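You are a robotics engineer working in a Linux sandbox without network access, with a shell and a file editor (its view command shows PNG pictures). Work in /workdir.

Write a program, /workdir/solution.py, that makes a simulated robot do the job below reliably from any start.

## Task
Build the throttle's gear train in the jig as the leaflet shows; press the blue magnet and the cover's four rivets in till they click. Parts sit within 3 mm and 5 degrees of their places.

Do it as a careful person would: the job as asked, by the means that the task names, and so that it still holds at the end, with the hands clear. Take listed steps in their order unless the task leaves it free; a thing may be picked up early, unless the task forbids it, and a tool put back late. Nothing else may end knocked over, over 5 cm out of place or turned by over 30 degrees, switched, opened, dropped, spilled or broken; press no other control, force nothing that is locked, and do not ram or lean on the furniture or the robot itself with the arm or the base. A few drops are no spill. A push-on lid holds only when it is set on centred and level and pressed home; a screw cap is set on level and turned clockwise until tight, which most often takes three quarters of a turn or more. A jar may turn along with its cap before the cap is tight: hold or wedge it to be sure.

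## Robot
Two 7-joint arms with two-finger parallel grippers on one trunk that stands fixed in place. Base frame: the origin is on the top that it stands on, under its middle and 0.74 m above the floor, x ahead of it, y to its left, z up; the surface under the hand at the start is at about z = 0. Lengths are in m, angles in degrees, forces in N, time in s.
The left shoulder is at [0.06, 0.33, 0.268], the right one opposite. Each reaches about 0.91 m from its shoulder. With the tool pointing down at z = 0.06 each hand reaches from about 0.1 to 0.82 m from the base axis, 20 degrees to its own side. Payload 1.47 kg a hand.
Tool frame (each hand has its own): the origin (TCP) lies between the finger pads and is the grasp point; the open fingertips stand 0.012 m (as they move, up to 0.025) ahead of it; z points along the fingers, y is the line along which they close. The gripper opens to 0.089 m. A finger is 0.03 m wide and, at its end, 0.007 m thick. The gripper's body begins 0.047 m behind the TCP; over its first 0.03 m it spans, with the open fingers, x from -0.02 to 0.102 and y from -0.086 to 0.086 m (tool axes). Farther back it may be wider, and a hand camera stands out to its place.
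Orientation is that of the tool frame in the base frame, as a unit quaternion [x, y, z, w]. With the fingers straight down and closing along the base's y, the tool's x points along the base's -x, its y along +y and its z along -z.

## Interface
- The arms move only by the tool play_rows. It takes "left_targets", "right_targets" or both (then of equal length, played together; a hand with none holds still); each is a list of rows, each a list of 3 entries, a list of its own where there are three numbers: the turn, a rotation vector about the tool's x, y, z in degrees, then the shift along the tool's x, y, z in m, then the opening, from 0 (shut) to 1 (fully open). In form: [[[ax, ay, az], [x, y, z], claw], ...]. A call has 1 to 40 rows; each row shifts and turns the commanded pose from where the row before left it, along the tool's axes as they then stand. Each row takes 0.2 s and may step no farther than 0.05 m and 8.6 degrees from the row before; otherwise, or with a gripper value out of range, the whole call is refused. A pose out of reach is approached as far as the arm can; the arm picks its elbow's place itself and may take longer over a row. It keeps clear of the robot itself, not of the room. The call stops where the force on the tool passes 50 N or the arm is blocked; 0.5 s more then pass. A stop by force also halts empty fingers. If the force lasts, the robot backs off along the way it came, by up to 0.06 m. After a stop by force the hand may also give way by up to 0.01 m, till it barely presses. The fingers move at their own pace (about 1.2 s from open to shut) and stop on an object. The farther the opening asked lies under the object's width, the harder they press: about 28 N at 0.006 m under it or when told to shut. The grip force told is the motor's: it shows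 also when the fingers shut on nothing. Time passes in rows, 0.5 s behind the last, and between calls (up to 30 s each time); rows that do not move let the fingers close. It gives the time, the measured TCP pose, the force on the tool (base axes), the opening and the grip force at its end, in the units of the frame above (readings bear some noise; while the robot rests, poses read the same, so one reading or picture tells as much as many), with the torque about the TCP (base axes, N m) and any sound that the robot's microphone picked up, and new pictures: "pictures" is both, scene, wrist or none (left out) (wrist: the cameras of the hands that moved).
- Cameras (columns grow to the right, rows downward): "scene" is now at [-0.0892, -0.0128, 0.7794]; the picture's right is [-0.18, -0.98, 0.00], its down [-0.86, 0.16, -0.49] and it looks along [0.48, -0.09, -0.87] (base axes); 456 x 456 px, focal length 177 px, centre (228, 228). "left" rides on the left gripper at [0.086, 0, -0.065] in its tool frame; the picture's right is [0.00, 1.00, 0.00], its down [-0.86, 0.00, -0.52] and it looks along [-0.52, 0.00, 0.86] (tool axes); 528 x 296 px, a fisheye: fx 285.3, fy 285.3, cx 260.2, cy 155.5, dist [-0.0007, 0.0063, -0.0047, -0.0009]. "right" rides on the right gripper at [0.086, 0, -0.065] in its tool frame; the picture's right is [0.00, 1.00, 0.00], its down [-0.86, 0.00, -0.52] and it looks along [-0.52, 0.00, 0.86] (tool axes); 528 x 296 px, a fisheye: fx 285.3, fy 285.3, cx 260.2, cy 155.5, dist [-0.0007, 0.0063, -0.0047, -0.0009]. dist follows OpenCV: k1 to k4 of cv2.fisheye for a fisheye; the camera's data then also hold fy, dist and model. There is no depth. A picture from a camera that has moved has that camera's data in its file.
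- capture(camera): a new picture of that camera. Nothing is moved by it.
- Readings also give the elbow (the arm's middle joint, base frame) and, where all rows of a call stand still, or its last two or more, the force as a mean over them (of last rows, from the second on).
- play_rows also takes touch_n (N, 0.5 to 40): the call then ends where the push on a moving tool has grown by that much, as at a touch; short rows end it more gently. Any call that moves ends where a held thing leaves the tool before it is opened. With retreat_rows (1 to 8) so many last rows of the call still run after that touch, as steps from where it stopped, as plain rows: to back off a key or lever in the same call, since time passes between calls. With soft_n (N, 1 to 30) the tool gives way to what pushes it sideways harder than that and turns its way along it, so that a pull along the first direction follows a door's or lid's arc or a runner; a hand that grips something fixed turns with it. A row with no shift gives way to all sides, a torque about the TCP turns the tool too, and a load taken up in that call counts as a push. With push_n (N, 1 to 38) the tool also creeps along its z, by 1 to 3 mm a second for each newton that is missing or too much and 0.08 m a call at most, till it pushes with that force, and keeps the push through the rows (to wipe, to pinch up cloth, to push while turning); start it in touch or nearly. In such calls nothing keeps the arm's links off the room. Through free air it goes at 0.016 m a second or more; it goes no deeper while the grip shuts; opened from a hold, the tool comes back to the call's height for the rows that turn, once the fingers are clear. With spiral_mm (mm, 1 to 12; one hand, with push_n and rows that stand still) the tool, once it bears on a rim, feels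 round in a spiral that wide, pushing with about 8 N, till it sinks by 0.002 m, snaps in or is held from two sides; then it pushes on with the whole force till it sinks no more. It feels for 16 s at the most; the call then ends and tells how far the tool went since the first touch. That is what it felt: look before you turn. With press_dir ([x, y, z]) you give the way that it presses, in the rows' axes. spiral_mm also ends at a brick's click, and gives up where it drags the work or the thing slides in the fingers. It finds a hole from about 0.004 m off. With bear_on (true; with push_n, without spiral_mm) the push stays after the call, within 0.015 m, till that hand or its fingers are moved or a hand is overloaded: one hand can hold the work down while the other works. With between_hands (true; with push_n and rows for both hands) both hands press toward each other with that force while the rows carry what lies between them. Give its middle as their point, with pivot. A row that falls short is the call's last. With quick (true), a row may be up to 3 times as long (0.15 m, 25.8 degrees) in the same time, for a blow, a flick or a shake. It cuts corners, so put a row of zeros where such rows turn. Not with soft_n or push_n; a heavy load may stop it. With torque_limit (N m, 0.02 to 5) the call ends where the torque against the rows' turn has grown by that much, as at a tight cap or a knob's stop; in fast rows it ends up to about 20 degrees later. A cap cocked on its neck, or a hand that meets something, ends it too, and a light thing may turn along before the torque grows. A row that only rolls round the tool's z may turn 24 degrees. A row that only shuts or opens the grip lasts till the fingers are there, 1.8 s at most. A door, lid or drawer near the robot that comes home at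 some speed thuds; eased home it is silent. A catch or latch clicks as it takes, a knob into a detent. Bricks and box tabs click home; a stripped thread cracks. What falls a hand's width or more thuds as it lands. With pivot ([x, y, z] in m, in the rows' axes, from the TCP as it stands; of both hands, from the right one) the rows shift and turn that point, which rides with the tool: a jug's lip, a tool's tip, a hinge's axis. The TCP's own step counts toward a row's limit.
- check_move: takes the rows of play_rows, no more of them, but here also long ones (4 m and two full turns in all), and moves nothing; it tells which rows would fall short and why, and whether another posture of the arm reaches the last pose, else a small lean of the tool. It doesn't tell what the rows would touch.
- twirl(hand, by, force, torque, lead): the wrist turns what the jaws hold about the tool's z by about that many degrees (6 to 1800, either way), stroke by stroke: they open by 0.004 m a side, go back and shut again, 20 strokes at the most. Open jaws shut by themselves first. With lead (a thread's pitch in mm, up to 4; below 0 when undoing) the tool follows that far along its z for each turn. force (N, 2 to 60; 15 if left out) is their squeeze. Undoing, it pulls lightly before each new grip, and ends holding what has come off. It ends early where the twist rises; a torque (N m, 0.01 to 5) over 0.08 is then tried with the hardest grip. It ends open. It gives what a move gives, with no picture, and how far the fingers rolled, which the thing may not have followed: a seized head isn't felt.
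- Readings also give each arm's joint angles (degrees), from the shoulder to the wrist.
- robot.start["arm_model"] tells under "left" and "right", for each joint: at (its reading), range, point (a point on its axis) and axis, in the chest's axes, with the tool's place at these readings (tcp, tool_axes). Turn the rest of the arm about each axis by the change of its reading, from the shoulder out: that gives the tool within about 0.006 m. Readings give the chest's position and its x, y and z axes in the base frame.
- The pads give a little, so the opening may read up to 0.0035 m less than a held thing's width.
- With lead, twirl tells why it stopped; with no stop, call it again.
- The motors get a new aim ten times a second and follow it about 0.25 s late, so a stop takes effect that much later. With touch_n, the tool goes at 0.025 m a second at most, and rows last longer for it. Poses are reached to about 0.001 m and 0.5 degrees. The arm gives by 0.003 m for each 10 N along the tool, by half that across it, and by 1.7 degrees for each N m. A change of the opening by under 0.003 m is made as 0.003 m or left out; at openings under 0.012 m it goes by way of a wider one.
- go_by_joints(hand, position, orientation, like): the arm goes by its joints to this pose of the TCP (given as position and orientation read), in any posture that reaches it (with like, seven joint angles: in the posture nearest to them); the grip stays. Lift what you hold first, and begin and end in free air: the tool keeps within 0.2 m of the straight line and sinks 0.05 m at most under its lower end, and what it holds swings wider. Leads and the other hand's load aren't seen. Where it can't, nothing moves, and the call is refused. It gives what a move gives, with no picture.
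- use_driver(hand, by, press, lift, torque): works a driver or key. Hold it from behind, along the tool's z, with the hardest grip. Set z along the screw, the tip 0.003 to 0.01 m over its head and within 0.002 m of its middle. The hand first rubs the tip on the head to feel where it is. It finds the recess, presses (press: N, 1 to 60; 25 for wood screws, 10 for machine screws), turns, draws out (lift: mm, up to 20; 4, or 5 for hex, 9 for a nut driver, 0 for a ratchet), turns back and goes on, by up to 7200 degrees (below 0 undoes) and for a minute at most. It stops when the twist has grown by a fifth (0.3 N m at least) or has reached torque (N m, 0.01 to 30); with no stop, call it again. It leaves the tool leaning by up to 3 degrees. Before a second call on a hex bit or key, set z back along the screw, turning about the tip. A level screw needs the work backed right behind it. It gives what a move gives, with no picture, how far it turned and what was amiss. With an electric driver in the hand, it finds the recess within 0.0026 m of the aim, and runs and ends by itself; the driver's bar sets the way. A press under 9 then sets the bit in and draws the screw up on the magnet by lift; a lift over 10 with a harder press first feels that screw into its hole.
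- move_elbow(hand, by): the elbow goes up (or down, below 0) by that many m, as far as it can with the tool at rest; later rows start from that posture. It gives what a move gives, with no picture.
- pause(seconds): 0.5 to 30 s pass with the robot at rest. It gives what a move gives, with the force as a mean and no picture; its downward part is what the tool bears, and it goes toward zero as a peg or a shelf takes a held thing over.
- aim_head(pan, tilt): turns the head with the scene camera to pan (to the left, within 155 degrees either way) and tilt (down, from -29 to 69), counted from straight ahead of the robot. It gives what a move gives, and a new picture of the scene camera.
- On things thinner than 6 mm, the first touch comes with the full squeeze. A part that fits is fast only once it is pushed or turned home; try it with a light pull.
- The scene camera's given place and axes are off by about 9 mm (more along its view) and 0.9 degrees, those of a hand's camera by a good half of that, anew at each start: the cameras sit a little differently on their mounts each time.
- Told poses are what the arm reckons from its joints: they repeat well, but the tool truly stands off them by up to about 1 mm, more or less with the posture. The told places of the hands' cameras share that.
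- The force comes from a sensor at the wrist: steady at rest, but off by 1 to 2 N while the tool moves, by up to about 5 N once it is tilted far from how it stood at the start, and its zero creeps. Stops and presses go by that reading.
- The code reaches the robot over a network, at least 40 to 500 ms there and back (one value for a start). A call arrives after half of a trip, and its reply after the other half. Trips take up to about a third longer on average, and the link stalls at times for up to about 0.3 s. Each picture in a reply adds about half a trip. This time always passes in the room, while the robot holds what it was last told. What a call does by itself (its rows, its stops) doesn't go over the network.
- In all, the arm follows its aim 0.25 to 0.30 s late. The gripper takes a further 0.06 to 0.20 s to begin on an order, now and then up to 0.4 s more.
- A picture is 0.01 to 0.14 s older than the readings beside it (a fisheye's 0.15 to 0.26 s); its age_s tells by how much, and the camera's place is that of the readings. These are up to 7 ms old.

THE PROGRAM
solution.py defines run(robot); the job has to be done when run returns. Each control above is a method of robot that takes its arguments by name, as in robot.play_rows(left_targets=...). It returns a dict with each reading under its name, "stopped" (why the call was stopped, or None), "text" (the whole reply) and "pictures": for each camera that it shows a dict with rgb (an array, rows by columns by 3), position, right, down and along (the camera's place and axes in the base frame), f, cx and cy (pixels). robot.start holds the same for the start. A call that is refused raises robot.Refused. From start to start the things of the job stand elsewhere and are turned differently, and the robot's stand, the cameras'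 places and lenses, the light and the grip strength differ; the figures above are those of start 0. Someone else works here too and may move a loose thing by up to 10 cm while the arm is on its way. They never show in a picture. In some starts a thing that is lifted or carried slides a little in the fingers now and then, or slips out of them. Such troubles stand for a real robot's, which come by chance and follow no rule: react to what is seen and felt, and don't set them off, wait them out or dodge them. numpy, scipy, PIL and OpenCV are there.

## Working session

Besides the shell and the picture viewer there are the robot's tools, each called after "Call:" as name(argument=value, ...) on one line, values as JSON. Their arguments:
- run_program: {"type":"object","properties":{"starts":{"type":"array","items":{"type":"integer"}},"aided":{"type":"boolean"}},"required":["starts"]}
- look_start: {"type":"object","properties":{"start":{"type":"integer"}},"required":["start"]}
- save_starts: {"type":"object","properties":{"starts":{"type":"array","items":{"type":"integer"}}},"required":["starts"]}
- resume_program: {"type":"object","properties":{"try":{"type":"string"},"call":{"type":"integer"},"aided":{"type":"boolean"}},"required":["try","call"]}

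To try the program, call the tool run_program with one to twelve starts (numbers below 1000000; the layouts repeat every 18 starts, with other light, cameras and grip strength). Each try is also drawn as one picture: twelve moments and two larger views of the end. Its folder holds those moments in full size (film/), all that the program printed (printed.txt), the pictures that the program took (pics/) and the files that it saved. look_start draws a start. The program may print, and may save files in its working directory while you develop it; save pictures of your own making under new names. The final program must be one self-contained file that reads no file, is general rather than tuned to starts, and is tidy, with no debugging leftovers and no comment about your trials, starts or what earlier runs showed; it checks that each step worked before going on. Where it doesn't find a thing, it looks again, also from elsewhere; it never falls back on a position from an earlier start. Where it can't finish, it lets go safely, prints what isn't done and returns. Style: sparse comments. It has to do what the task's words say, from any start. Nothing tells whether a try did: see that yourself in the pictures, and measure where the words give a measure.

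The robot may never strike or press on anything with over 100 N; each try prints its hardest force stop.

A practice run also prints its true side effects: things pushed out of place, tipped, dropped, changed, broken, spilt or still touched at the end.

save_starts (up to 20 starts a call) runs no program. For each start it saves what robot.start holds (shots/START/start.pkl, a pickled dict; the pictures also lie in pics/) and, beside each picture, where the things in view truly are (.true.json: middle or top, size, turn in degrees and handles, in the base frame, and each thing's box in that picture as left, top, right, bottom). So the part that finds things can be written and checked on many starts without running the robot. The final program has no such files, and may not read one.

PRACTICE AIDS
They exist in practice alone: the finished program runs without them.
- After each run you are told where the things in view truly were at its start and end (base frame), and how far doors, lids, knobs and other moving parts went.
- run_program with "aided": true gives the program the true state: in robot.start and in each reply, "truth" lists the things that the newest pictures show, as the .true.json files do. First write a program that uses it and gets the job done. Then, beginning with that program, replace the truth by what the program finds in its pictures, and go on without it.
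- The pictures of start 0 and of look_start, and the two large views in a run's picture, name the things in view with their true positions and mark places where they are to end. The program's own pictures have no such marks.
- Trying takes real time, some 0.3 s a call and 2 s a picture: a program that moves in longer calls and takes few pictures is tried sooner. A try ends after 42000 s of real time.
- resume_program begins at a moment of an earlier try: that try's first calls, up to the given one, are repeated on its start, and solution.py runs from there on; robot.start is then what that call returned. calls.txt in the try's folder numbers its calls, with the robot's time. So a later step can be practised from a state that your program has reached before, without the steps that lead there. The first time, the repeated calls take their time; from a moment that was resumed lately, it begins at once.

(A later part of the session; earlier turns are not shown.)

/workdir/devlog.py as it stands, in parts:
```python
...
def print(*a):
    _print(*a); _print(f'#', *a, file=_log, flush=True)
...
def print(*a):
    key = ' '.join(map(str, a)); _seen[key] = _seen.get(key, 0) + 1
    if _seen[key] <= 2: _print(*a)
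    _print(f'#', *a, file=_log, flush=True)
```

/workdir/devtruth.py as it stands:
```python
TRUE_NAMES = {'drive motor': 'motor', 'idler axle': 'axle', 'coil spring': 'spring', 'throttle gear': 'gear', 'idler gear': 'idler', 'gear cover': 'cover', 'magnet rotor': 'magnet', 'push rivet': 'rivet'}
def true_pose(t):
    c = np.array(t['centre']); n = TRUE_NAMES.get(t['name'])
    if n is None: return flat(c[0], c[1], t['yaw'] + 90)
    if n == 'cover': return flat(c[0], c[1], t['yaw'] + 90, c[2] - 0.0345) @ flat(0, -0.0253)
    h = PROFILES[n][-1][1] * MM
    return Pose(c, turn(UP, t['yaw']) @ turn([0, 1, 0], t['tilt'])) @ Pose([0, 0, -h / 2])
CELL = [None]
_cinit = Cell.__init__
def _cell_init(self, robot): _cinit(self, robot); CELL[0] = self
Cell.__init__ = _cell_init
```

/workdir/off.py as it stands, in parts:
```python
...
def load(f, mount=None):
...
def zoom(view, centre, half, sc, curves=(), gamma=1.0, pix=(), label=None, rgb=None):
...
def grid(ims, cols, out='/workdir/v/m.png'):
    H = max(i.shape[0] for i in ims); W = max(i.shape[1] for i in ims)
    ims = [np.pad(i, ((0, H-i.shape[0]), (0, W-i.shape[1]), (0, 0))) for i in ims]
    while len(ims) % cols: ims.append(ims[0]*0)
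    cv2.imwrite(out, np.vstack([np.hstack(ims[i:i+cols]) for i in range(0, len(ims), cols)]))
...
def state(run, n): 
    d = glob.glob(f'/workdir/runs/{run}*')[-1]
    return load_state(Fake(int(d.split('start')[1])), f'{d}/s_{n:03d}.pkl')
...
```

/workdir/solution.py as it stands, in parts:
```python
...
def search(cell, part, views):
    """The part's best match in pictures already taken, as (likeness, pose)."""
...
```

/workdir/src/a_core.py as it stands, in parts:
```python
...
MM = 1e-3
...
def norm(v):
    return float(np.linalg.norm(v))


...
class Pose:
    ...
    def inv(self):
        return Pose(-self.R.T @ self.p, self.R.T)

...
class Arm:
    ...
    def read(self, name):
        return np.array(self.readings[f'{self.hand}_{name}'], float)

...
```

```bash
cd /workdir && cat runs/043_start1014/printed.txt | cut -c1-200; python3 sm.py 043_start1014 | cut -c1-220 | head -120
```

```text
motor: the motor is not between the fingers
looking: no free way for the arm
looking: no free way for the arm
motor: the motor could not be measured
motor: the motor could not be measured
motor: the motor has moved
motor: no grip was found for the motor
looking: stopped (right hand): the force on the tool passed its limit at 77 N (the readings are from after the stop)
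motor: the motor has moved
looking: the arm did not get there
looking: stopped (right hand): the force on the tool passed its limit at 56 N (the readings are from after the stop)
motor: no place to look from
looking: stopped (right hand): the force on the tool passed its limit at 50 N (the readings are from after the stop)
looking: stopped (right hand): the force on the tool passed its limit at 50 N (the readings are from after the stop)
looking: stopped (right hand): the force on the tool passed its limit at 71 N (the readings are from after the stop)
motor: no place to look from
looking: stopped (right hand): the force on the tool passed its limit at 52 N (the readings are from after the stop)
looking: stopped (right hand): the force on the tool passed its limit at 72 N (the readings are from after the stop)
looking: stopped (right hand): the force on the tool passed its limit at 53 N (the readings are from after the stop)
looking: stopped (right hand): the force on the tool passed its limit at 54 N (the readings are from after the stop)
looking: stopped (right hand): the force on the tool passed its limit at 68 N (the readings are from after the stop)
looking: stopped (right hand): the force on the tool passed its limit at 69 N (the readings are from after the stop)
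looking: stopped (right hand): the force on the tool passed its limit at 51 N (the readings are from after the stop)
motor: no grip was found for the motor
motor: the motor is not between the fingers
motor: the motor stands too high
the gear is no longer where it was
looking: the arm did not get there
looking: stopped (left hand): the force on the tool passed its limit at 52 N (the readings are from after the stop)
looking: stopped (left hand): the force on the tool passed its limit at 50 N (the readings are from after the stop)
looking: stopped (left hand): the force on the tool passed its limit at 57 N (the readings are from after the stop)
looking: stopped (left hand): the held thing left the tool
looking: stopped (left hand): the force on the tool passed its limit at 57 N (the readings are from after the stop)
looking: stopped (left hand): the force on the tool passed its limit at 55 N (the readings are from after the stop)
looking: stopped (left hand): the force on the tool passed its limit at 56 N (the readings are from after the stop)
looking: stopped (left hand): the force on the tool passed its limit at 55 N (the readings are from after the stop)
looking: stopped (left hand): the force on the tool passed its limit at 56 N (the readings are from after the stop)
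looking: stopped (left hand): the force on the tool passed its limit at 50 N (the readings are from after the stop)
looking: stopped (left hand): the force on the tool passed its limit at 63 N (the readings are from after the stop)
looking: stopped (left hand): the force on the tool passed its limit at 66 N (the readings are from after the stop)
looking: stopped (left hand): the force on the tool passed its limit at 63 N (the readings are from after the stop)
looking: stopped (left hand): the force on the tool passed its limit at 77 N (the readings are from after the stop)
Stopped, as the motor could not be fitted. Not fitted: motor, axle, spring, gear, magnet, idler, cover, rivet, rivet, rivet, rivet.
== 043_start1014
22 # level left -0.3 True
45 # level right -0.3 True
76 # DROP motor [  9.  81. 158.]
76 # motor: the motor is not between the fingers
83 # inspect motor 0.49 err [-24.1  -0.6   3.1] tilt 70/0 yaw -42/77.0
89 # inspect motor 0.83 err [  3.9 -41.9   3. ] tilt 83/0 yaw 133/77.0
97 # inspect motor 0.77 err [ -0.  -33.5   6.5] tilt 85/0 yaw 116/77.0
102 # relay magnet right (20, 1) 3.1 48 [ 0.51 -0.15  0.  ] 0
124 # inspect motor 0.49 err [-25.6  -9.   -1.5] tilt 103/0 yaw 5/77.0
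130 # inspect motor 0.02 err [-32.3   5.1  24.5] tilt 90/0 yaw -96/77.0
139 # inspect motor 0.04 err [-372.   -67.6  -29.5] tilt 90/0 yaw -0/77.0
149 # looking: no free way for the arm
     (x2)
165 # inspect motor 0.33 err [ 48.2 -16.2 -12. ] tilt 180/0 yaw -177/77.0
165 # motor: the motor could not be measured
180 # inspect motor 0.64 err [-18.1 -17.7  -4.7] tilt 65/0 yaw -13/77.0
185 # inspect motor 0.42 err [-22.6   0.2  14.8] tilt 65/0 yaw -11/77.0
214 # inspect motor 0.66 err [-305.1  613.   -29.5] tilt 90/0 yaw 169/77.0
218 # inspect motor 0.52 err [-326.9  616.3   -9.6] tilt 150/0 yaw -164/77.0
218 # motor: the motor could not be measured
236 # inspect motor 0.01 err [-96.    5.4 -29.2] tilt 87/0 yaw 120/77.0
252 # inspect motor 0.78 err [-387.4   53.1   59.5] tilt 126/0 yaw 113/77.0
258 # inspect motor 0.64 err [-449.7   40.1   -2.3] tilt 97/0 yaw -160/77.0
265 # inspect motor 0.58 err [-462.    28.     2.5] tilt 130/0 yaw 179/77.0
265 # shoved motor 0.72 [ 13. -12.   0.] err [-448.8   16.2    2.5] tilt 130/0 yaw 179/77.0
265 # relay motor left (29, 4) 12.4 48 [ 0.18 -0.06  0.  ] 0
272 # hover motor 0.55 1.0 [-11.48   0.55   0.  ] err [-460.3   16.7    2.5] tilt 130/0 yaw 178/77.0 True
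272 # motor: the motor has moved
280 # inspect motor 0.6 err [-447.9   27.4  -12. ] tilt 180/0 yaw -177/77.0
285 # inspect motor 0.6 err [-470.7   32.   -28.9] tilt 89/0 yaw 49/77.0
290 # inspect motor 0.5 err [-486.2   29.3  -12. ] tilt 180/0 yaw 179/77.0
312 # inspect motor 0.55 err [203.9 109.8 -12. ] tilt 0/0 yaw -36/77.0
312 # motor: the motor could not be measured
360 # inspect motor 0.25 err [194.8   7.8  -2.1] tilt 102/0 yaw 81/77.0
386 # inspect motor 0.48 err [ 169.2 -145.4  -29.5] tilt 90/0 yaw -71/77.0
398 # inspect motor 0.69 err [ 276.8 -164.6  -29.5] tilt 90/0 yaw 64/77.0
398 # motor: no grip was found for the motor
402 # inspect motor 0.71 err [ 308.7 -183.9  -29.5] tilt 90/0 yaw -97/77.0
414 # inspect motor 0.48 err [ 303.4 -200.1   12.3] tilt 160/0 yaw 149/77.0
434 # inspect motor 0.62 err [ 475.8 -400.7    5.7] tilt 106/0 yaw -167/77.0
437 # OTHER POSTURE [ -60.   48.  -22.   76.   81.   72. -101.] [ -40.   63.   -8.   66.   84.   75. -118.]
437 # looking: stopped (right hand): the force on the tool passed its limit at 77 N (the readings are from after the stop)
442 # inspect motor 0.64 err [ 469.3 -404.9    9.2] tilt 106/0 yaw 178/77.0
442 # shoved motor 0.72 [  3. -15.   0.] err [ 471.8 -419.7    9.2] tilt 106/0 yaw 178/77.0
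445 # hover motor 0.67 1.0 [8.47 1.62 0.  ] err [ 480.3 -418.1    9.2] tilt 106/0 yaw 179/77.0 True
445 # motor: the motor has moved
448 # looking: no free way for the arm
450 # looking: the arm did not get there
451 # OTHER POSTURE [ -35.   52.  -19.   74.   75.   52. -112.] [-15.  46.  -9.  90.  45.  16. -75.]
451 # looking: stopped (right hand): the force on the tool passed its limit at 56 N (the readings are from after the stop)
451 # motor: no place to look from
451 # inspect motor 0.55 err [ 481.8 -406.5  -12. ] tilt 0/0 yaw -0/77.0
452 # OTHER POSTURE [ -35.   52.  -19.   74.   75.   52. -112.] [-15.  46. -10.  88.  53.  25. -88.]
452 # looking: stopped (right hand): the force on the tool passed its limit at 50 N (the readings are from after the stop)
454 # OTHER POSTURE [ -20.   75.    0.   51.   84.   74. -124.] [ -30.   61.   -9.   65.   77.   59. -116.]
454 # looking: stopped (right hand): the force on the tool passed its limit at 50 N (the readings are from after the stop)
455 # OTHER POSTURE [ -20.   75.   -0.   51.   84.   74. -124.] [ -32.   62.   -6.   66.   83.   62. -124.]
455 # looking: stopped (right hand): the force on the tool passed its limit at 71 N (the readings are from after the stop)
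455 # motor: no place to look from
456 # OTHER POSTURE [ -20.   75.    0.   51.   84.   74. -124.] [ -32.   64.   -7.   62.   78.   62. -121.]
456 # looking: stopped (right hand): the force on the tool passed its limit at 52 N (the readings are from after the stop)
457 # OTHER POSTURE [ -20.   75.    0.   51.   84.   74. -124.] [ -34.   64.   -3.   63.   80.   61. -124.]
457 # looking: stopped (right hand): the force on the tool passed its limit at 72 N (the readings are from after the stop)
458 # OTHER POSTURE [ -20.   75.   -0.   51.   84.   74. -124.] [ -33.   68.   -3.   57.   79.   64. -122.]
458 # looking: stopped (right hand): the force on the tool passed its limit at 53 N (the readings are from after the stop)
458 # motor: no place to look from
458 # inspect motor 0 err [ 481.8 -406.5  -12. ] tilt 0/0 yaw -0/77.0
459 # OTHER POSTURE [ -4. -17.  -4. 167. -21. -20.  -1.] [ -33.   67.   -3.   58.   76.   62. -118.]
459 # looking: stopped (right hand): the force on the tool passed its limit at 54 N (the readings are from after the stop)
460 # OTHER POSTURE [ -4. -17.  -4. 167. -21. -20.  -1.] [ -35.   65.    1.   62.   73.   58. -118.]
460 # looking: stopped (right hand): the force on the tool passed its limit at 68 N (the readings are from after the stop)
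461 # OTHER POSTURE [ -4. -17.  -4. 167. -21. -20.  -1.] [ -36.   63.    4.   65.   72.   55. -118.]
461 # looking: stopped (right hand): the force on the tool passed its limit at 69 N (the readings are from after the stop)
462 # OTHER POSTURE [ -4. -17.  -4. 167. -21. -20.  -1.] [ -35.   62.    4.   66.   72.   52. -116.]
462 # looking: stopped (right hand): the force on the tool passed its limit at 50 N (the readings are from after the stop)
463 # OTHER POSTURE [ -4. -17.  -4. 167. -21. -20.  -1.] [ -35.   61.    4.   67.   71.   51. -116.]
463 # looking: stopped (right hand): the force on the tool passed its limit at 50 N (the readings are from after the stop)
464 # OTHER POSTURE [ -4. -17.  -4. 167. -21. -20.  -1.] [ -35.   61.    4.   68.   71.   50. -115.]
464 # looking: stopped (right hand): the force on the tool passed its limit at 51 N (the readings are from after the stop)
465 # OTHER POSTURE [ -4. -17.  -4. 167. -21. -20.  -1.] [ -35.   60.    4.   70.   71.   48. -115.]
465 # looking: stopped (right hand): the force on the tool passed its limit at 50 N (the readings are from after the stop)
466 # OTHER POSTURE [ -4. -17.  -4. 167. -21. -20.  -1.] [ -31.   51.    3.   80.   59.   39. -100.]
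466 # looking: stopped (right hand): the force on the tool passed its limit at 50 N (the readings are from after the stop)
476 # inspect motor 0.69 err [ 297.7 -113.7  -29.5] tilt 90/0 yaw 72/77.0
476 # motor: no grip was found for the motor
477 # motor: no place to look from
     (x2)
477 # inspect motor 0 err [ 297.7 -113.7  -29.5] tilt 90/0 yaw 72/77.0
499 # inspect motor 0.62 err [-465.9   66.6  -18.5] tilt 95/0 yaw 66/77.0
499 # shoved motor 0.71 [-20.  -7.  -0.] err [-485.5   59.8  -18.5] tilt 95/0 yaw 66/77.0
507 # inspect motor 0.6 err [-503.2   56.9  -13.7] tilt 87/0 yaw -26/77.0
507 # shoved motor 0.7 [ -2. -10.   0.] err [-504.8   47.2  -13.7] tilt 87/0 yaw -26/77.0
507 # relay motor left (29, 6) 9.3 48 [ 0.15 -0.06  0.01] 90
515 # hover motor 0.66 1.0 [-1.29 -0.05  0.  ] err [-506.1   47.2  -13.7] tilt 87/0 yaw -26/77.0 True
518 # motor: the motor is not between the fingers
542 # inspect motor 0.74 err [-3.6 -4.2  1.8] tilt 12/0 yaw 42/77.0
546 # inspect motor 0.77 err [-3.9  0.2  1.9] tilt 10/0 yaw -29/77.0
550 # hover motor 0.84 1.0 [0.04 0.14 0.  ] err [-3.8  0.3  1.9] tilt 10/0 yaw -29/77.0 True
554 # gripped v_554_see_gripped motor 0.66 0.9 [ 0.2 -0.   0.1] TRUE [-0.6  2.4  1.5] tilt 0/10
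554 # aslant [ 0. 45.  0.]
559 # held v_559_insert motor 0.54 0.91 [-0.7  0.   2.4] 0.86 TRUE [1.5 2.6 2.3] tilt 10/0
563 # motor: the motor is not between the fingers
570 # motor: the motor stands too high
575 # inspect motor 0.55 err [ -5.6 -11.  -46.7] tilt 117/21 yaw -55/85.0
581 # inspect motor 0.32 err [-41.3  -2.1 -20. ] tilt 0/33 yaw -28/-6.0
585 # shoved idler 0.83 [14.  0.  0.] err [13.7 -0.1 -0.5] tilt 0/0 yaw -2/-130.0
593 # inspect motor 0.02 err [ 37.4  -9.2 -70. ] tilt 180/33 yaw 176/-6.0
595 # shoved idler 0.82 [-14.  -1.   0.] err [-0.3 -0.9 -0.5] tilt 0/0 yaw -2/-130.0
603 # the gear is no longer where it was
606 # looking: the arm did not get there
     (x3)
616 # inspect motor 0.22 err [ 188.3 -277.9 -271. ] tilt 180/10 yaw -151/56.0
616 # motor: the motor could not be measured
625 # looking: the arm did not get there
     (x3)
627 # motor: no place to look from
628 # looking: the arm did not get there
630 # OTHER POSTURE [-24.  57.  -1.  91.   9. -24.  -5.] [ 10.  65. -48.  95. -17. -16.  62.]
630 # looking: stopped (left hand): the force on the tool passed its limit at 52 N (the readings are from after the stop)
```

View /workdir/runs/043_start1014/film.png

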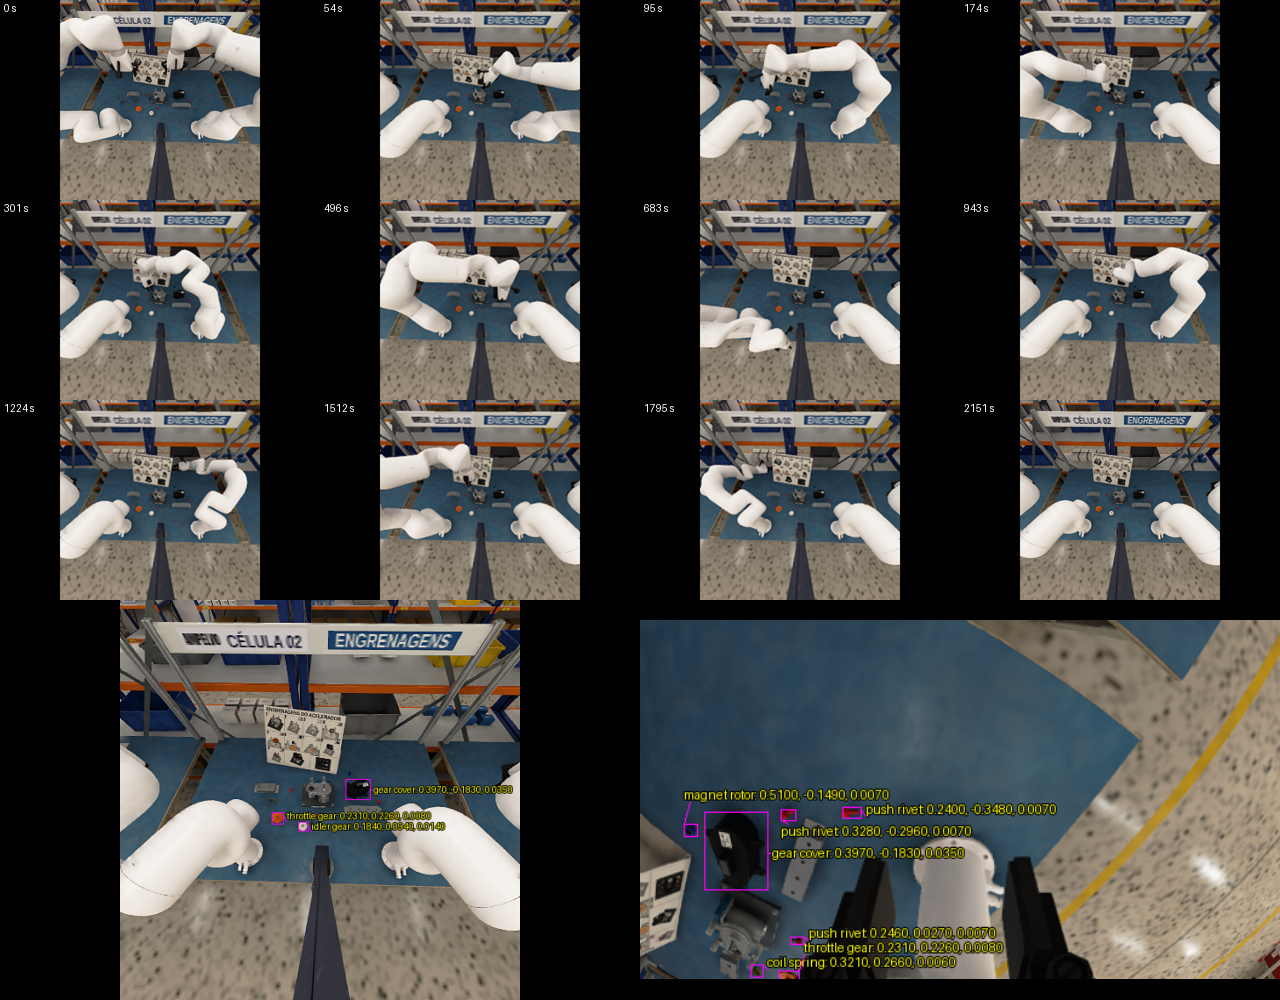

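```bash
cd /workdir && cat > t48.py <<'EOF'
exec(open('off.py').read())
run='043_start1014'
cell=state(run,77)
import os
fs=sorted(glob.glob(f'runs/{run}/v_*.pkl'))
ims=[]
for f in fs:
    n=int(f.split('/v_')[1][:3])
    if 77<n<=100 or 538<n<=546:
        v=load(f); T=[t for t in v.truth or [] if t['name']=='drive motor']
        print(v.name, [(np.round(cell.jig.inv()@np.array(t['centre'])/MM,1),t['tilt']) for t in T])
        if T: ims.append(zoom(v,T[0]['centre'],70,2.5,label=v.name))
grid(ims[:12],4)
EOF
python3 t48.py; sed -n '/^435 /,/^438 /p' runs/043_start1014/log.txt | cut -c1-260; sed -n '/^604 /,/^607 /p;/^628 /,/^632 /p' runs/043_start1014/log.txt | cut -c1-260
```

```text
v_079_seek [(array([ 6.5, 97.9, 44. ]), 1)]
v_081_inspect [(array([ 7.5, 98.9, 44. ]), 0)]
v_083_inspect [(array([ 7.5, 98.9, 44. ]), 0)]
v_085_seek [(array([ 7.5, 98.9, 44. ]), 0)]
v_087_inspect [(array([ 7.5, 98.9, 44. ]), 0)]
v_089_inspect [(array([ 7.5, 98.9, 44. ]), 0)]
v_092_inspect [(array([ 7.5, 98.9, 44. ]), 0)]
v_097_inspect [(array([ 7.5, 98.9, 44. ]), 0)]
v_100_inspect [(array([ 7.5, 98.9, 44. ]), 0)]
v_539_inspect [(array([ 7.5, 98.9, 44. ]), 0)]
v_542_inspect [(array([ 7.5, 98.9, 44. ]), 0)]
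v_544_inspect [(array([ 7.5, 98.9, 44. ]), 0)]
v_546_inspect [(array([ 7.5, 98.9, 44. ]), 0)]
435 t1092.6 c325 r1084 r swing_to<follow<travel<look_at   p [804.9, -372.1, 71.4] F [-0.5, -0.2, 0.8] w 23.9 g 0.1 J[ -20   70    1   57   84   73 -125] 
436 t1092.6 c325 r1085 r look<look<look_at<inspect   p [804.9, -372.1, 71.4] F [-0.5, -0.2, 0.8] w 23.9 g None  taken
437 t1099.4 c330 r1094 r swing_to<follow<travel<look_at   p [691.2, -672.1, 75.9] F [3.5, -13.9, 1.4] w 17.3 g 0.0 J[ -40   63   -8   66   84   75 -118] stopped (right hand): the force on the tool passed its limit at 77 N (the readings are from after the stop)
# OTHER POSTURE [ -60.   48.  -22.   76.   81.   72. -101.] [ -40.   63.   -8.   66.   84.   75. -118.]
# looking: stopped (right hand): the force on the tool passed its limit at 77 N (the readings are from after the stop)
438 t1102.3 c331 r1097 r swing_to<follow<travel<look_at   p [409.5, -953.2, 161.0] F [-1.9, -0.5, 1.1] w 16.7 g 0.1 J[ -62   47  -19   76   79   70 -101] 
604 t1556.7 c500 r1595 l swing_to<follow<travel<look_at   p [503.8, 417.9, 262.5] F [0.1, -0.5, 0.0] w 9.2 g 28.2 J[-12  -5   1 117   0  68  49] 
605 t1556.7 c500 r1596 l look<look<look_at<seek   p [503.8, 417.9, 262.5] F [0.1, -0.5, 0.0] w 9.2 g None  taken
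606 t1563.8 c504 r1606 l swing_to<follow<travel<look_at   p [388.6, 238.6, 92.6] F [0.5, -1.5, 16.8] w 9.2 g 28.6 J[ 30  -8   1 154 -48  45 129] 
# looking: the arm did not get there
607 t1565.0 c504 r1607 l swing_to<follow<travel<look_at   p [388.5, 238.4, 92.4] F [0.5, -1.3, 16.5] w 9.2 g 27.4 J[ 30  -8   1 154 -48  45 129] 
628 t1613.7 c511 r1659 l swing_to<follow<travel<look_at   p [743.0, 682.1, 96.4] F [-22.9, 18.8, -12.8] w 9.2 g 27.2 J[-10  52 -18  78 -69  26 103] 
# looking: the arm did not get there
629 t1616.0 c511 r1662 l swing_to<follow<travel<look_at   p [743.0, 682.7, 120.8] F [-2.5, 1.4, 0.1] w 9.2 g 28.3 J[-11  50 -17  79 -67  27 100] 
630 t1618.6 c511 r1664 l swing_to<follow<travel<look_at   p [734.1, 652.1, 54.1] F [-5.8, 1.1, 3.3] w 10.4 g 27.9 J[ 10  65 -48  95 -17 -16  62] stopped (left hand): the force on the tool passed its limit at 52 N (the readings are from after the stop); the com
# OTHER POSTURE [-24.  57.  -1.  91.   9. -24.  -5.] [ 10.  65. -48.  95. -17. -16.  62.]
# looking: stopped (left hand): the force on the tool passed its limit at 52 N (the readings are from after the stop)
631 t1620.2 c511 r1666 l swing_to<follow<travel<look_at   p [733.2, 652.6, 108.1] F [-2.4, 0.6, 0.9] w 9.2 g 27.8 J[ 10  55 -46  98 -20 -12  58] 
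632 t1622.2 c511 r1668 l swing_to<follow<travel<look_at   p [735.1, 666.0, 77.7] F [-3.2, 0.2, 3.3] w 9.2 g 28.3 J[ -6  56 -26  97   0 -25  24] stopped (left hand): the force on the tool passed its limit at 50 N (the readings are from after the stop); the comm
```

View /workdir/v/m.png

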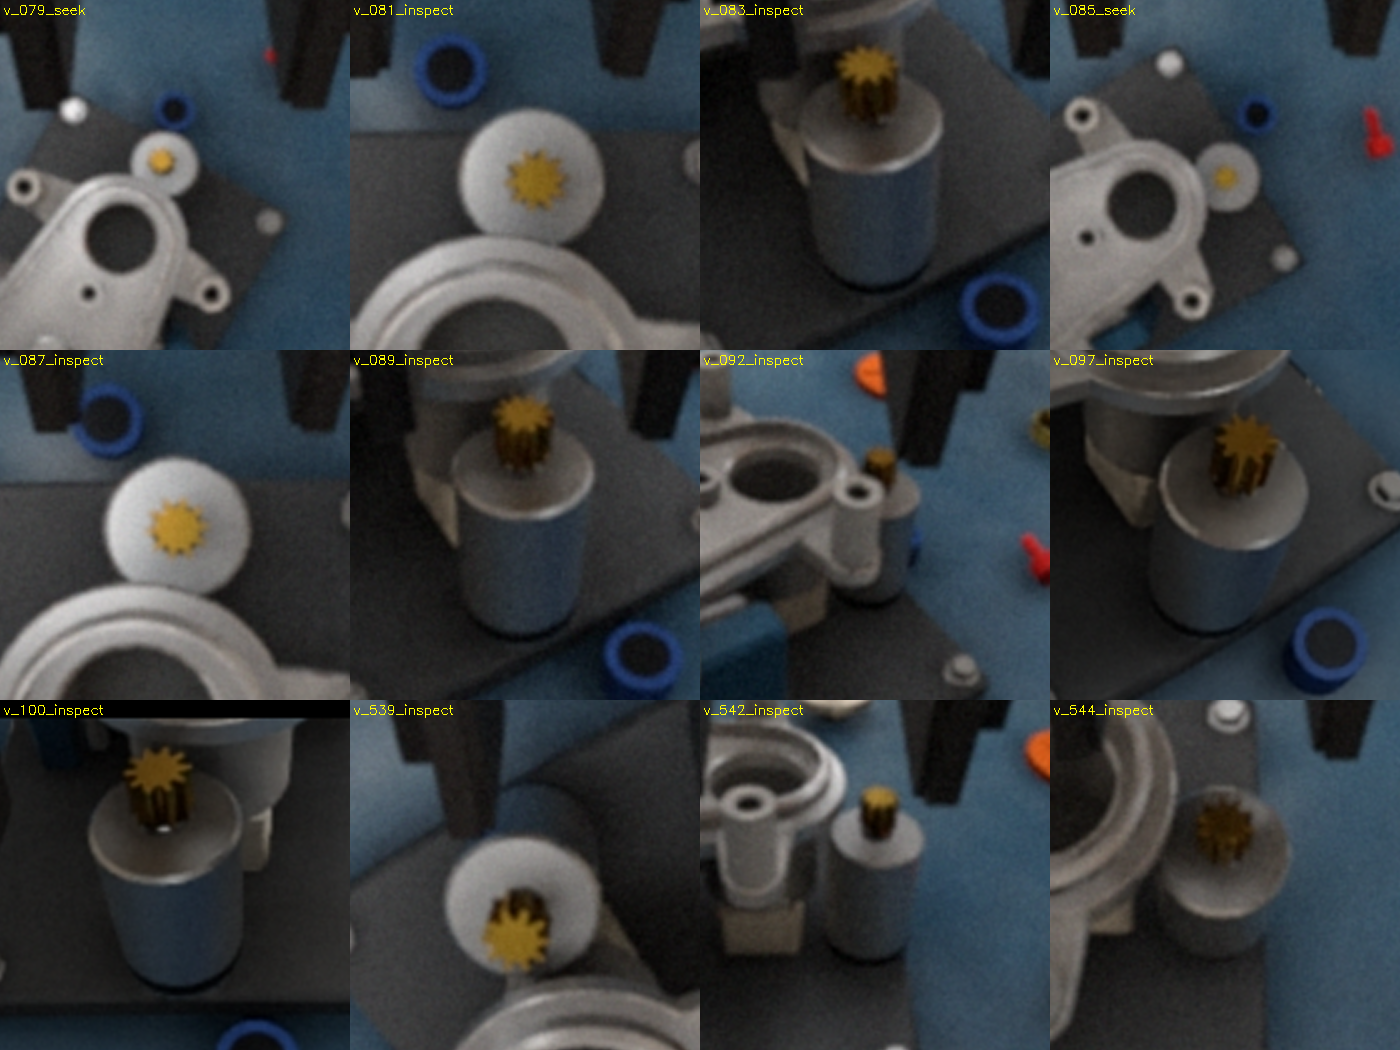

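```bash
cd /workdir && sed -n '/^554 /,/^578 /p' runs/043_start1014/log.txt | cut -c1-230; for s in 1000 1003 1043 1050; do python3 sm.py 043_start$s | cut -c1-150 | tail -32; done
```

```text
554 t1442.3 c480 r1462 l look<look<see_gripped<take   p [370.6, 98.7, 82.3] F [-0.2, 0.5, 1.3] w 30.4 g None  taken
# gripped v_554_see_gripped motor 0.66 0.9 [ 0.2 -0.   0.1] TRUE [-0.6  2.4  1.5] tilt 0/10
# aslant [ 0. 45.  0.]
555 t1444.3 c480 r1463 l line<lift<take<fetch 2 {'touch_n': 10} p [370.2, 99.0, 91.5] F [-0.1, 1.0, -0.6] w 30.4 g 23.1  
556 t1447.7 c480 r1466 l line<lift<take<fetch 12 {'touch_n': 10} p [370.8, 144.0, 127.5] F [0.1, 0.7, -1.0] w 30.4 g 23.2  
557 t1449.3 c480 r1468 l swing_to<follow<travel<carry   p [371.1, 143.7, 181.9] F [0.2, 0.9, -0.8] w 30.4 g 23.3 J[ 38  -4   0 128 -12  74 123] 
558 t1451.0 c480 r1470 l swing_to<follow<travel<carry   p [364.6, 60.8, 159.4] F [-0.1, -0.4, 0.2] w 30.4 g 23.6 J[ 43  -8   5 140 -19  48  91] 
559 t1451.0 c480 r1471 l look<look<insert<fit_part   p [364.6, 60.8, 159.4] F [-0.1, -0.4, 0.2] w 30.4 g None  taken
# jig 69 [-0.04  0.11  0.16 -0.2 ] 0.32
# held v_559_insert motor 0.54 0.91 [-0.7  0.   2.4] 0.86 TRUE [1.5 2.6 2.3] tilt 10/0
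560 t1452.8 c481 r1472 l line<settle<insert<fit_part 1  p [364.9, 60.9, 158.0] F [0.0, -0.3, 0.1] w 30.4 g 23.6  
561 t1454.3 c481 r1473 l line<insert<fit_part<run 3 {'touch_n': 4} p [365.4, 60.4, 149.8] F [-0.5, -0.4, 0.3] w 30.4 g 23.0  
562 t1455.9 c481 r1475 l line<insert<fit_part<run 25 {'touch_n': 4} p [365.2, 60.1, 147.4] F [-0.7, -0.1, 2.1] w 30.4 g 22.8  stopped in row 4 (left hand): TOUCH
# down motor [ 0.1 -0.5 34.6]
563 t1466.3 c481 r1485 l insert<fit_part<run<<module> 3 {'push_n': 8, 'spiral_mm': 5, 'press_dir': [-0.26, 0.0, 0.97]} p [365.3, 58.0, 152.5] F [0.3, 0.9, 7.2] w 22.3 g 5.0  the left tool went since the first touch: [0.0004, -0.00
# spiral motor [ 0.2 -2.6 39.7]
# motor: the motor is not between the fingers
564 t1468.7 c481 r1487 l grip<recover<fit_part<run 1  p [365.0, 58.4, 152.3] F [-0.4, -0.3, 1.5] w 34.7 g 0.6  
# STATE 564 motor
565 t1470.5 c481 r1489 l grip<press<fit_part<run 1  p [366.2, 57.2, 156.7] F [-0.3, 0.6, 9.5] w 9.2 g 27.7  
566 t1472.0 c481 r1491 l swing_to<follow<travel<press   p [360.1, 57.3, 171.1] F [0.6, -0.5, -0.1] w 9.2 g 27.9 J[ 42  -8   0 136   0  52  72] 
567 t1473.8 c481 r1493 l line<press<fit_part<run 5 {'touch_n': 4} p [360.2, 58.2, 160.1] F [0.4, -1.0, 0.0] w 9.2 g 28.2  stopped in row 5 (left hand): TOUCH
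568 t1475.4 c481 r1494 l line<press<fit_part<run 24 {'touch_n': 4} p [360.7, 57.9, 160.0] F [0.5, -0.8, 1.5] w 9.2 g 27.7  stopped in row 3 (left hand): TOUCH
# press touch motor [ 0.6 -0.1 29.6]
# press end [ 0.6 -0.1 29.6] [0.1 0.2 1.5] 0
569 t1476.7 c481 r1495 l line<press<fit_part<run 2  p [358.8, 58.0, 171.1] F [0.4, -0.4, -0.3] w 9.2 g 27.7  
570 t1476.7 c481 r1496 l look<look<press<fit_part   p [358.8, 58.0, 171.1] F [0.4, -0.4, -0.3] w 9.2 g None  taken
# pressed [([-13.4, 53.9, 127.0], 12, 25.0)]
# motor: the motor stands too high
571 t1480.2 c481 r1499 l line<lift<recover<fit_part 10 {'touch_n': 10} p [359.5, 58.4, 216.1] F [0.4, -0.7, -0.2] w 9.2 g 27.7  
# STATE 571 motor
572 t1482.0 c481 r1501 l swing_to<follow<travel<look_at   p [345.8, 57.7, 183.6] F [-0.1, -0.7, 0.2] w 9.2 g 28.3 J[ 44 -16   3 144 -10  45  54] 
573 t1482.0 c481 r1502 l look<look<look_at<inspect   p [345.8, 57.7, 183.6] F [-0.1, -0.7, 0.2] w 9.2 g None  taken
574 t1485.3 c481 r1505 l swing_to<follow<travel<look_at   p [359.6, 71.7, 183.5] F [0.4, -1.1, 0.2] w 9.2 g 28.0 J[ 36 -15   1 142  10  48 121] 
575 t1485.3 c481 r1506 l look<look<look_at<inspect   p [359.6, 71.7, 183.5] F [0.4, -1.1, 0.2] w 9.2 g None  taken
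# inspect motor 0.55 err [ -5.6 -11.  -46.7] tilt 117/21 yaw -55/85.0
576 t1491.8 c484 r1514 l swing_to<follow<travel<look_at   p [325.5, 78.1, 280.1] F [-0.5, -1.6, 1.7] w 9.2 g 27.9 J[ 44 -45   3 157 -11  38  24] 
577 t1491.8 c484 r1515 l look<look<look_at<seek   p [325.5, 78.1, 280.1] F [-0.5, -1.6, 1.7] w 9.2 g None  taken
578 t1497.0 c485 r1520 l swing_to<follow<travel<look_at   p [257.9, 140.7, 84.0] F [1.1, -1.6, 0.1] w 9.2 g 27.6 J[  25  -19   -1  165   44   47 -130] 
512 # relay axle right (6, 6) 13.8 48 [0.27 0.17 0.  ] 90
519 # hover axle 0.51 0.41 [6.27 4.67 0.  ] err [ -6.9 -94.7 -71.3] tilt 90/82 yaw 168/38.0 True
519 # axle: the axle has moved
528 # inspect axle 0.71 err [-17.5 -98.9 -71.3] tilt 90/82 yaw -25/38.0
528 # roll axle right [ -8. -18.  -3.] [-0.13  0.34 -0.93]
539 # inspect axle 0.59 err [-27.  -95.6 -30.5] tilt 34/82 yaw 113/38.0
544 # inspect axle 0.61 err [  -8.  -101.5  -64.9] tilt 104/82 yaw 139/38.0
548 # inspect axle 0.63 err [-16.7 -99.4 -70.6] tilt 90/82 yaw -17/38.0
548 # roll axle right [ -6. -19.  -3.] [-0.17  0.32 -0.93]
553 # aslant [-45.   0.   0.]
559 # inspect axle 0.62 err [-17.3 -95.6 -70.6] tilt 90/82 yaw -0/38.0
559 # roll axle right [ -0. -10.  -1.] [-0.26  0.25 -0.93]
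570 # inspect axle 0.62 err [-16.7 -97.6 -70.6] tilt 90/82 yaw 173/38.0
570 # relay axle right (6, 6) 15.6 48 [0.28 0.17 0.  ] 90
576 # hover axle 0.42 0.46 [8.2  6.08 0.  ] err [ -8.5 -91.5 -70.6] tilt 90/82 yaw 171/38.0 True
576 # axle: the axle is no longer where it was
583 # racked 0.5 -1.49 err [-195.8  232.6  -55. ] tilt 0/82 yaw 0/38.0
591 # inspect axle 0.0 err [ -64.9 -100.9  -81. ] tilt 90/82 yaw -142/38.0
593 # racked 0.74 -1.86 err [-196.5  229.9  -55. ] tilt 0/82 yaw 0/38.0
602 # inspect axle 0.86 err [  7.2  65.2 -81. ] tilt 90/82 yaw -45/38.0
606 # relay spring left (31, 0) 1.8 48 [0.27 0.15 0.  ] 0
617 # DROP spring [117. 107.  84.]
617 # axle: the spring is not between the fingers
627 # inspect axle 0.87 err [  7.3  65.  -81. ] tilt 90/82 yaw 136/38.0
631 # relay spring left (31, 0) 1.8 48 [0.27 0.15 0.  ] 0
641 # held v_641_lay spring 0.8 0.81 [-0.   0.  -5.3] 0.71 TRUE [-1.8 -0.4 -4.2] tilt 0/0
650 # inspect axle 0.88 err [  8.   64.9 -81. ] tilt 90/82 yaw 136/38.0
650 # axle: no grip was found for the axle
657 # inspect axle 0.88 err [  6.1  66.7 -81. ] tilt 90/82 yaw -45/38.0
657 # axle: no grip was found for the axle
657 # Stopped, as the axle could not be fitted. Not fitted: axle, spring, gear, magnet, idler, cover, rivet, rivet, rivet, rivet.
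   end 662
306 # inspect axle 0.86 err [ 28.1 -20.4 -32. ] tilt 90/0 yaw 90/-145.0
306 # axle: no grip was found for the axle
313 # inspect axle 0.89 err [ 28.5 -18.9 -32. ] tilt 90/0 yaw 91/-145.0
313 # axle: no grip was found for the axle
320 # inspect axle 0.88 err [ 28.2 -21.2 -32. ] tilt 90/0 yaw -89/-145.0
320 # axle: no grip was found for the axle
327 # inspect axle 0.89 err [ 28.6 -19.5 -32. ] tilt 90/0 yaw 91/-145.0
327 # axle: no grip was found for the axle
334 # inspect axle 0.86 err [ 27.9 -29.6 -32. ] tilt 90/0 yaw -91/-145.0
334 # axle: no grip was found for the axle
341 # inspect axle 0.89 err [ 28.  -21.5 -32. ] tilt 90/0 yaw 91/-145.0
341 # axle: no grip was found for the axle
348 # inspect axle 0.89 err [ 28.5 -19.3 -32. ] tilt 90/0 yaw 91/-145.0
348 # axle: no grip was found for the axle
355 # inspect axle 0.84 err [ 27.4 -20.3 -32. ] tilt 90/0 yaw 91/-145.0
355 # axle: no grip was found for the axle
362 # inspect axle 0.87 err [ 28.3 -19.5 -32. ] tilt 90/0 yaw 90/-145.0
362 # axle: no grip was found for the axle
369 # inspect axle 0.86 err [ 27.8 -22.5 -32. ] tilt 90/0 yaw -90/-145.0
369 # axle: no grip was found for the axle
376 # inspect axle 0.88 err [ 28.3 -20.6 -32. ] tilt 90/0 yaw 90/-145.0
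376 # axle: no grip was found for the axle
383 # inspect axle 0.87 err [ 28.1 -18.2 -32. ] tilt 90/0 yaw 90/-145.0
383 # axle: no grip was found for the axle
390 # inspect axle 0.88 err [ 28.3 -22.2 -32. ] tilt 90/0 yaw -90/-145.0
390 # axle: no grip was found for the axle
397 # inspect axle 0.89 err [ 28.3 -29.8 -32. ] tilt 90/0 yaw -93/-145.0
397 # axle: no grip was found for the axle
404 # inspect axle 0.89 err [ 28.2 -20.8 -32. ] tilt 90/0 yaw 91/-145.0
404 # axle: no grip was found for the axle
404 # Stopped, as the axle could not be fitted. Not fitted: axle, spring, gear, magnet, idler, cover, rivet, rivet, rivet, rivet.
   end 407
317 # inspect axle 0.24 err [-193.   -34.4  -12. ] tilt 90/90 yaw -23/-101.0
317 # axle: the axle could not be measured
320 # racked 0.47 -1.33 err [ 38.4 238.   14. ] tilt 0/90 yaw 0/-101.0
329 # inspect axle 0.2 err [-113.   224.9  -12. ] tilt 90/90 yaw -163/-101.0
331 # racked 0.48 -1.46 err [ 39.2 237.2  14. ] tilt 0/90 yaw 0/-101.0
347 # inspect axle 0.36 err [ 128.3 -166.3  -12. ] tilt 90/90 yaw -76/-101.0
350 # racked 0.44 -0.94 err [ 38.9 237.   14. ] tilt 0/90 yaw 0/-101.0
367 # inspect axle 0.63 at [546.8 -88.2   3. ] tilt 90
375 # inspect axle 0.0 err [ 236.6 -387.7  -12. ] tilt 90/90 yaw 173/-101.0
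375 # axle: the axle could not be measured
380 # racked 0.49 -1.28 err [ 37.4 239.2  14. ] tilt 0/90 yaw 0/-101.0
400 # inspect axle 0.52 err [ 56.4 -45.7 -12. ] tilt 90/90 yaw 78/-101.0
403 # racked 0.46 -1.12 err [ 38.7 236.7  14. ] tilt 0/90 yaw 0/-101.0
417 # inspect axle 0.63 err [ -7.3 -13.2 -12. ] tilt 90/90 yaw 125/-101.0
421 # inspect axle 0.68 err [-12.4   5.7 -12. ] tilt 90/90 yaw 174/-101.0
421 # axle: no grip was found for the axle
426 # inspect axle 0.81 err [  66.7 -162.3  -12. ] tilt 90/90 yaw -92/-101.0
433 # inspect axle 0.59 err [  62.2 -143.   -12. ] tilt 90/90 yaw 91/-101.0
433 # axle: no grip was found for the axle
438 # inspect axle 0.75 err [  62.4 -141.8  -12. ] tilt 90/90 yaw 94/-101.0
438 # axle: no grip was found for the axle
443 # inspect axle 0.75 err [  62.7 -142.8  -12. ] tilt 90/90 yaw 93/-101.0
443 # axle: no grip was found for the axle
448 # inspect axle 0.77 err [  62.6 -142.2  -12. ] tilt 90/90 yaw 94/-101.0
448 # axle: no grip was found for the axle
453 # inspect axle 0.76 err [  62.6 -142.4  -12. ] tilt 90/90 yaw -86/-101.0
453 # axle: no grip was found for the axle
458 # inspect axle 0.79 err [  62.6 -142.   -12. ] tilt 90/90 yaw -85/-101.0
462 # relay idler right (14, 0) 0.7 48 [ 0.27 -0.09  0.  ] 0
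472 # held v_472_lay idler 0.94 0.39 [-0.   0.  -2.6] 0.74 TRUE [ 0.1  0.3 -0.5] tilt 0/0
476 # Stopped, as the axle could not be fitted. Not fitted: axle, spring, gear, magnet, idler, cover, rivet, rivet, rivet, rivet.
   end 478
181 # DROP spring [  8. 128. 145.]
181 # spring: the spring is not between the fingers
188 # inspect spring 0.89 at [446.7 242.7   6. ] tilt 0
191 # hover spring 0.9 1.0 [-0.05 -0.12  0.  ] at [446.6 242.6   6. ] tilt 0 True
195 # gripped v_195_see_gripped spring 0.89 0.81 [-0.6  0.   0. ] TRUE [ 0.6  0.3 -0. ] tilt 180/0
199 # held v_199_insert spring 0.92 0.82 [0.  0.  2.2] 0.71 TRUE [0.7 0.3 0.4] tilt 180/0
203 # in TRUE [ 0.5  0.7 -4.8] tilt 180/1
229 # DROP gear [ -7.  -0. 167.]
229 # gear: the gear is not between the fingers
242 # inspect magnet 0.9 err [-0.8 -1.1 -0.5] tilt 180/0 yaw 172/-93.0
242 # relay magnet left (20, 8) 12.8 48 [0.48 0.16 0.01] 90
247 # hover magnet 0.85 1.0 [-0.03  0.95  0.  ] err [-0.8 -0.1 -0.5] tilt 180/0 yaw 172/-93.0 True
251 # gripped v_251_see_gripped magnet 0.59 0.75 [0.3 0.  0.5] TRUE [ 0.4  0.  -0.4] tilt 0/180
254 254 t609.1 c115 r594 l grip<carry<lay<lay_anew 1  p [354.7,  ...  g 0.1  heard: thud
255 # DROP magnet [ -6. 141. 121.]
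255 # magnet: the magnet is not between the fingers
263 # relay magnet left (20, 8) 11.7 48 [0.48 0.16 0.01] 90
     (x2)
326 # held v_326_insert magnet 0.58 0.89 [-4.2  0.  -0. ] 0.65 TRUE [-0.1  0.4 -0.7] tilt 1/0
361 # DROP idler [-175.   98.  101.]
361 # idler: the idler is not between the fingers
430 # relay rivet right (6, 6) 12.6 48 [0.26 0.18 0.01] 90
442 # DROP rivet [-72. 196.  56.]
442 # rivet: the rivet is not between the fingers
533 533 t1232.7 c239 r1200 l grip<carry<insert<fit_part 1  p [42 ...  g 0.0  heard: thud
534 # DROP rivet [ 68.  53. 178.]
534 # rivet: the rivet is not between the fingers
541 # rivet: the rivet is not in its place
547 # rivet: no grip was found for the rivet
     (x18)
626 # Stopped, as the rivet could not be fitted. Not fitted: rivet, rivet.
   end 628
```

```bash
cd /workdir && cat > t49.py <<'EOF'
import glob,re
tot=0; takes=0
for d in sorted(glob.glob('runs/0[2-4]*_start*')):
    try: L=open(d+'/log.txt').read().split('\n')
    except: continue
    src=open(d+'/solution.py').read()
    if 'RESUME' in src: continue
    tot+=1
    takes+=sum('grip<take' in l and ' g 2' in l for l in L)
    for i,l in enumerate(L):
        if 'left the tool' in l and not l.startswith('#'):
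            nxt=[x for x in L[i+1:i+6] if x.startswith('#')]
            prev=[x for x in L[max(0,i-12):i] if 'gripped' in x]
            print(d[5:], l.split()[0], l.split()[5], re.search(r'p \[.*?\]',l).group(0), prev[-1].split()[3] if prev else '', nxt[:1])
print(tot,takes)
EOF
python3 t49.py | cut -c1-200
```

```text
023_start11 79 line<take<fetch<fit_part p [301.0, 447.1, 106.5]  ['# axle: the axle is not between the fingers']
023_start8 49 swing_to<follow<travel<carry p [250.8, 206.9, 160.5]  ['# motor: the arm did not get there']
031_start24 60 line<lift<take<fetch p [304.2, 412.9, 110.0] motor ['# motor: the motor is not between the fingers']
032_start31 91 line<lift<take<lay_anew p [542.8, 354.9, 76.3] motor ['# motor: the motor is not between the fingers']
032_start31 132 swing_to<follow<travel<carry p [375.2, 66.8, 203.2] motor ['# motor: the arm did not get there']
037_start54 276 line<lift<take<fetch p [275.0, 167.2, 78.2] idler ['# idler: the idler is not between the fingers']
037_start54 343 line<lift<take<fetch p [434.5, -424.7, 107.8] cover ['# cover: the cover is not between the fingers']
037_start54 358 line<lift<take<fetch p [435.4, -424.9, 119.4] cover ['# cover: the cover is not between the fingers']
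038_start73 135 swing_to<follow<travel<carry p [353.4, 28.4, 155.3] axle ['# axle: the arm did not get there']
038_start73 635 swing_to<follow<travel<carry p [395.1, -212.2, 172.2] cover ['# OTHER POSTURE [ 45. -24.   0. 128.   0.  76. -44.] [  20.  -19.   -0.  146.   -0.   52. -113.]']
038_start74 140 swing_to<follow<travel<carry p [212.6, 33.9, 140.5] spring ['# spring: the arm did not get there']
042_start1025 252 line<lift<take<fetch p [346.4, 381.3, 76.9] idler ['# idler: the idler is not between the fingers']
042_start1025 363 line<lift<take<lay_anew p [129.4, 18.1, 74.8] rivet ['# rivet: the rivet is not between the fingers']
042_start1033 525 swing_to<follow<travel<carry p [366.3, -128.5, 209.1] rivet ['# OTHER POSTURE [ 71. -26.   0. 162. -85.  18. -76.] [ 61.   6.   5. 122. -56.  44.   5.]']
043_start1014 563 insert<fit_part<run<<module> p [365.3, 58.0, 152.5]  ['# spiral motor [ 0.2 -2.6 39.7]']
043_start1014 641 swing_to<follow<travel<look_at p [757.8, 703.8, 61.9]  ['# OTHER POSTURE [ -39.   73.    0.   44.   65.   59. -104.] [-38.  67.   3.  54.  58.  47. -96.]']
043_start1018 151 line<lift<take<fetch p [147.5, 138.2, 89.2] axle ['# axle: the axle is not between the fingers']
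043_start1018 374 line<press<fit_part<run p [344.6, -117.2, 153.3]  ['# pressed [([-0.4, 19.4, 117.0], 2, -44.0)]']
043_start1043 179 insert<fit_part<run<<module> p [278.2, 119.5, 119.8] axle ['# spiral axle [5.2 0.7 6.1]']
76 548
```

```bash
cd /workdir && cat > t50.py <<'EOF'
import sys
exec(open('off.py').read())
run,name=sys.argv[1:3]; a,b=map(int,sys.argv[3:5]); half=int(sys.argv[5]) if len(sys.argv)>5 else 70
s0=sorted(glob.glob(f'runs/{run}/s_*.pkl'))[0]
cell=state(run,int(s0[-7:-4]))
ims=[]
for f in sorted(glob.glob(f'runs/{run}/v_*.pkl')):
    n=int(f.split('/v_')[1][:3])
    if a<=n<=b:
        v=load(f); T=[t for t in v.truth or [] if TRUE_NAMES.get(t['name'])==name]
        if len(sys.argv)>6: T=sorted(T,key=lambda t:norm((cell.jig.inv()@np.array(t['centre'])/MM)[:2]-eval(sys.argv[6])))[:1]
        print(v.name, [(np.round(cell.jig.inv()@np.array(t['centre'])/MM,1),t['tilt'],t['yaw']) for t in T])
        if T: ims.append(zoom(v,T[0]['centre'],half,150/half,label=v.name,gamma=0.8))
grid(ims[:12],4)
EOF
python3 t50.py 043_start1050 magnet 230 262 35
```

```text
v_237_press [(array([-12.3, 129. ,   7. ]), 0, -93.0)]
v_240_inspect [(array([-12.3, 129. ,   7. ]), 0, -93.0)]
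v_242_inspect [(array([-12.3, 129. ,   7. ]), 0, -93.0)]
v_247_take [(array([-12.3, 129. ,   7. ]), 0, -93.0)]
v_251_see_gripped [(array([-13.3, 129. ,   7. ]), 0, -93.0)]
v_259_seek [(array([ 34.6, 165. ,   7. ]), 180, 23.0)]
v_261_inspect [(array([ 34.6, 165. ,   7. ]), 180, 23.0)]
```

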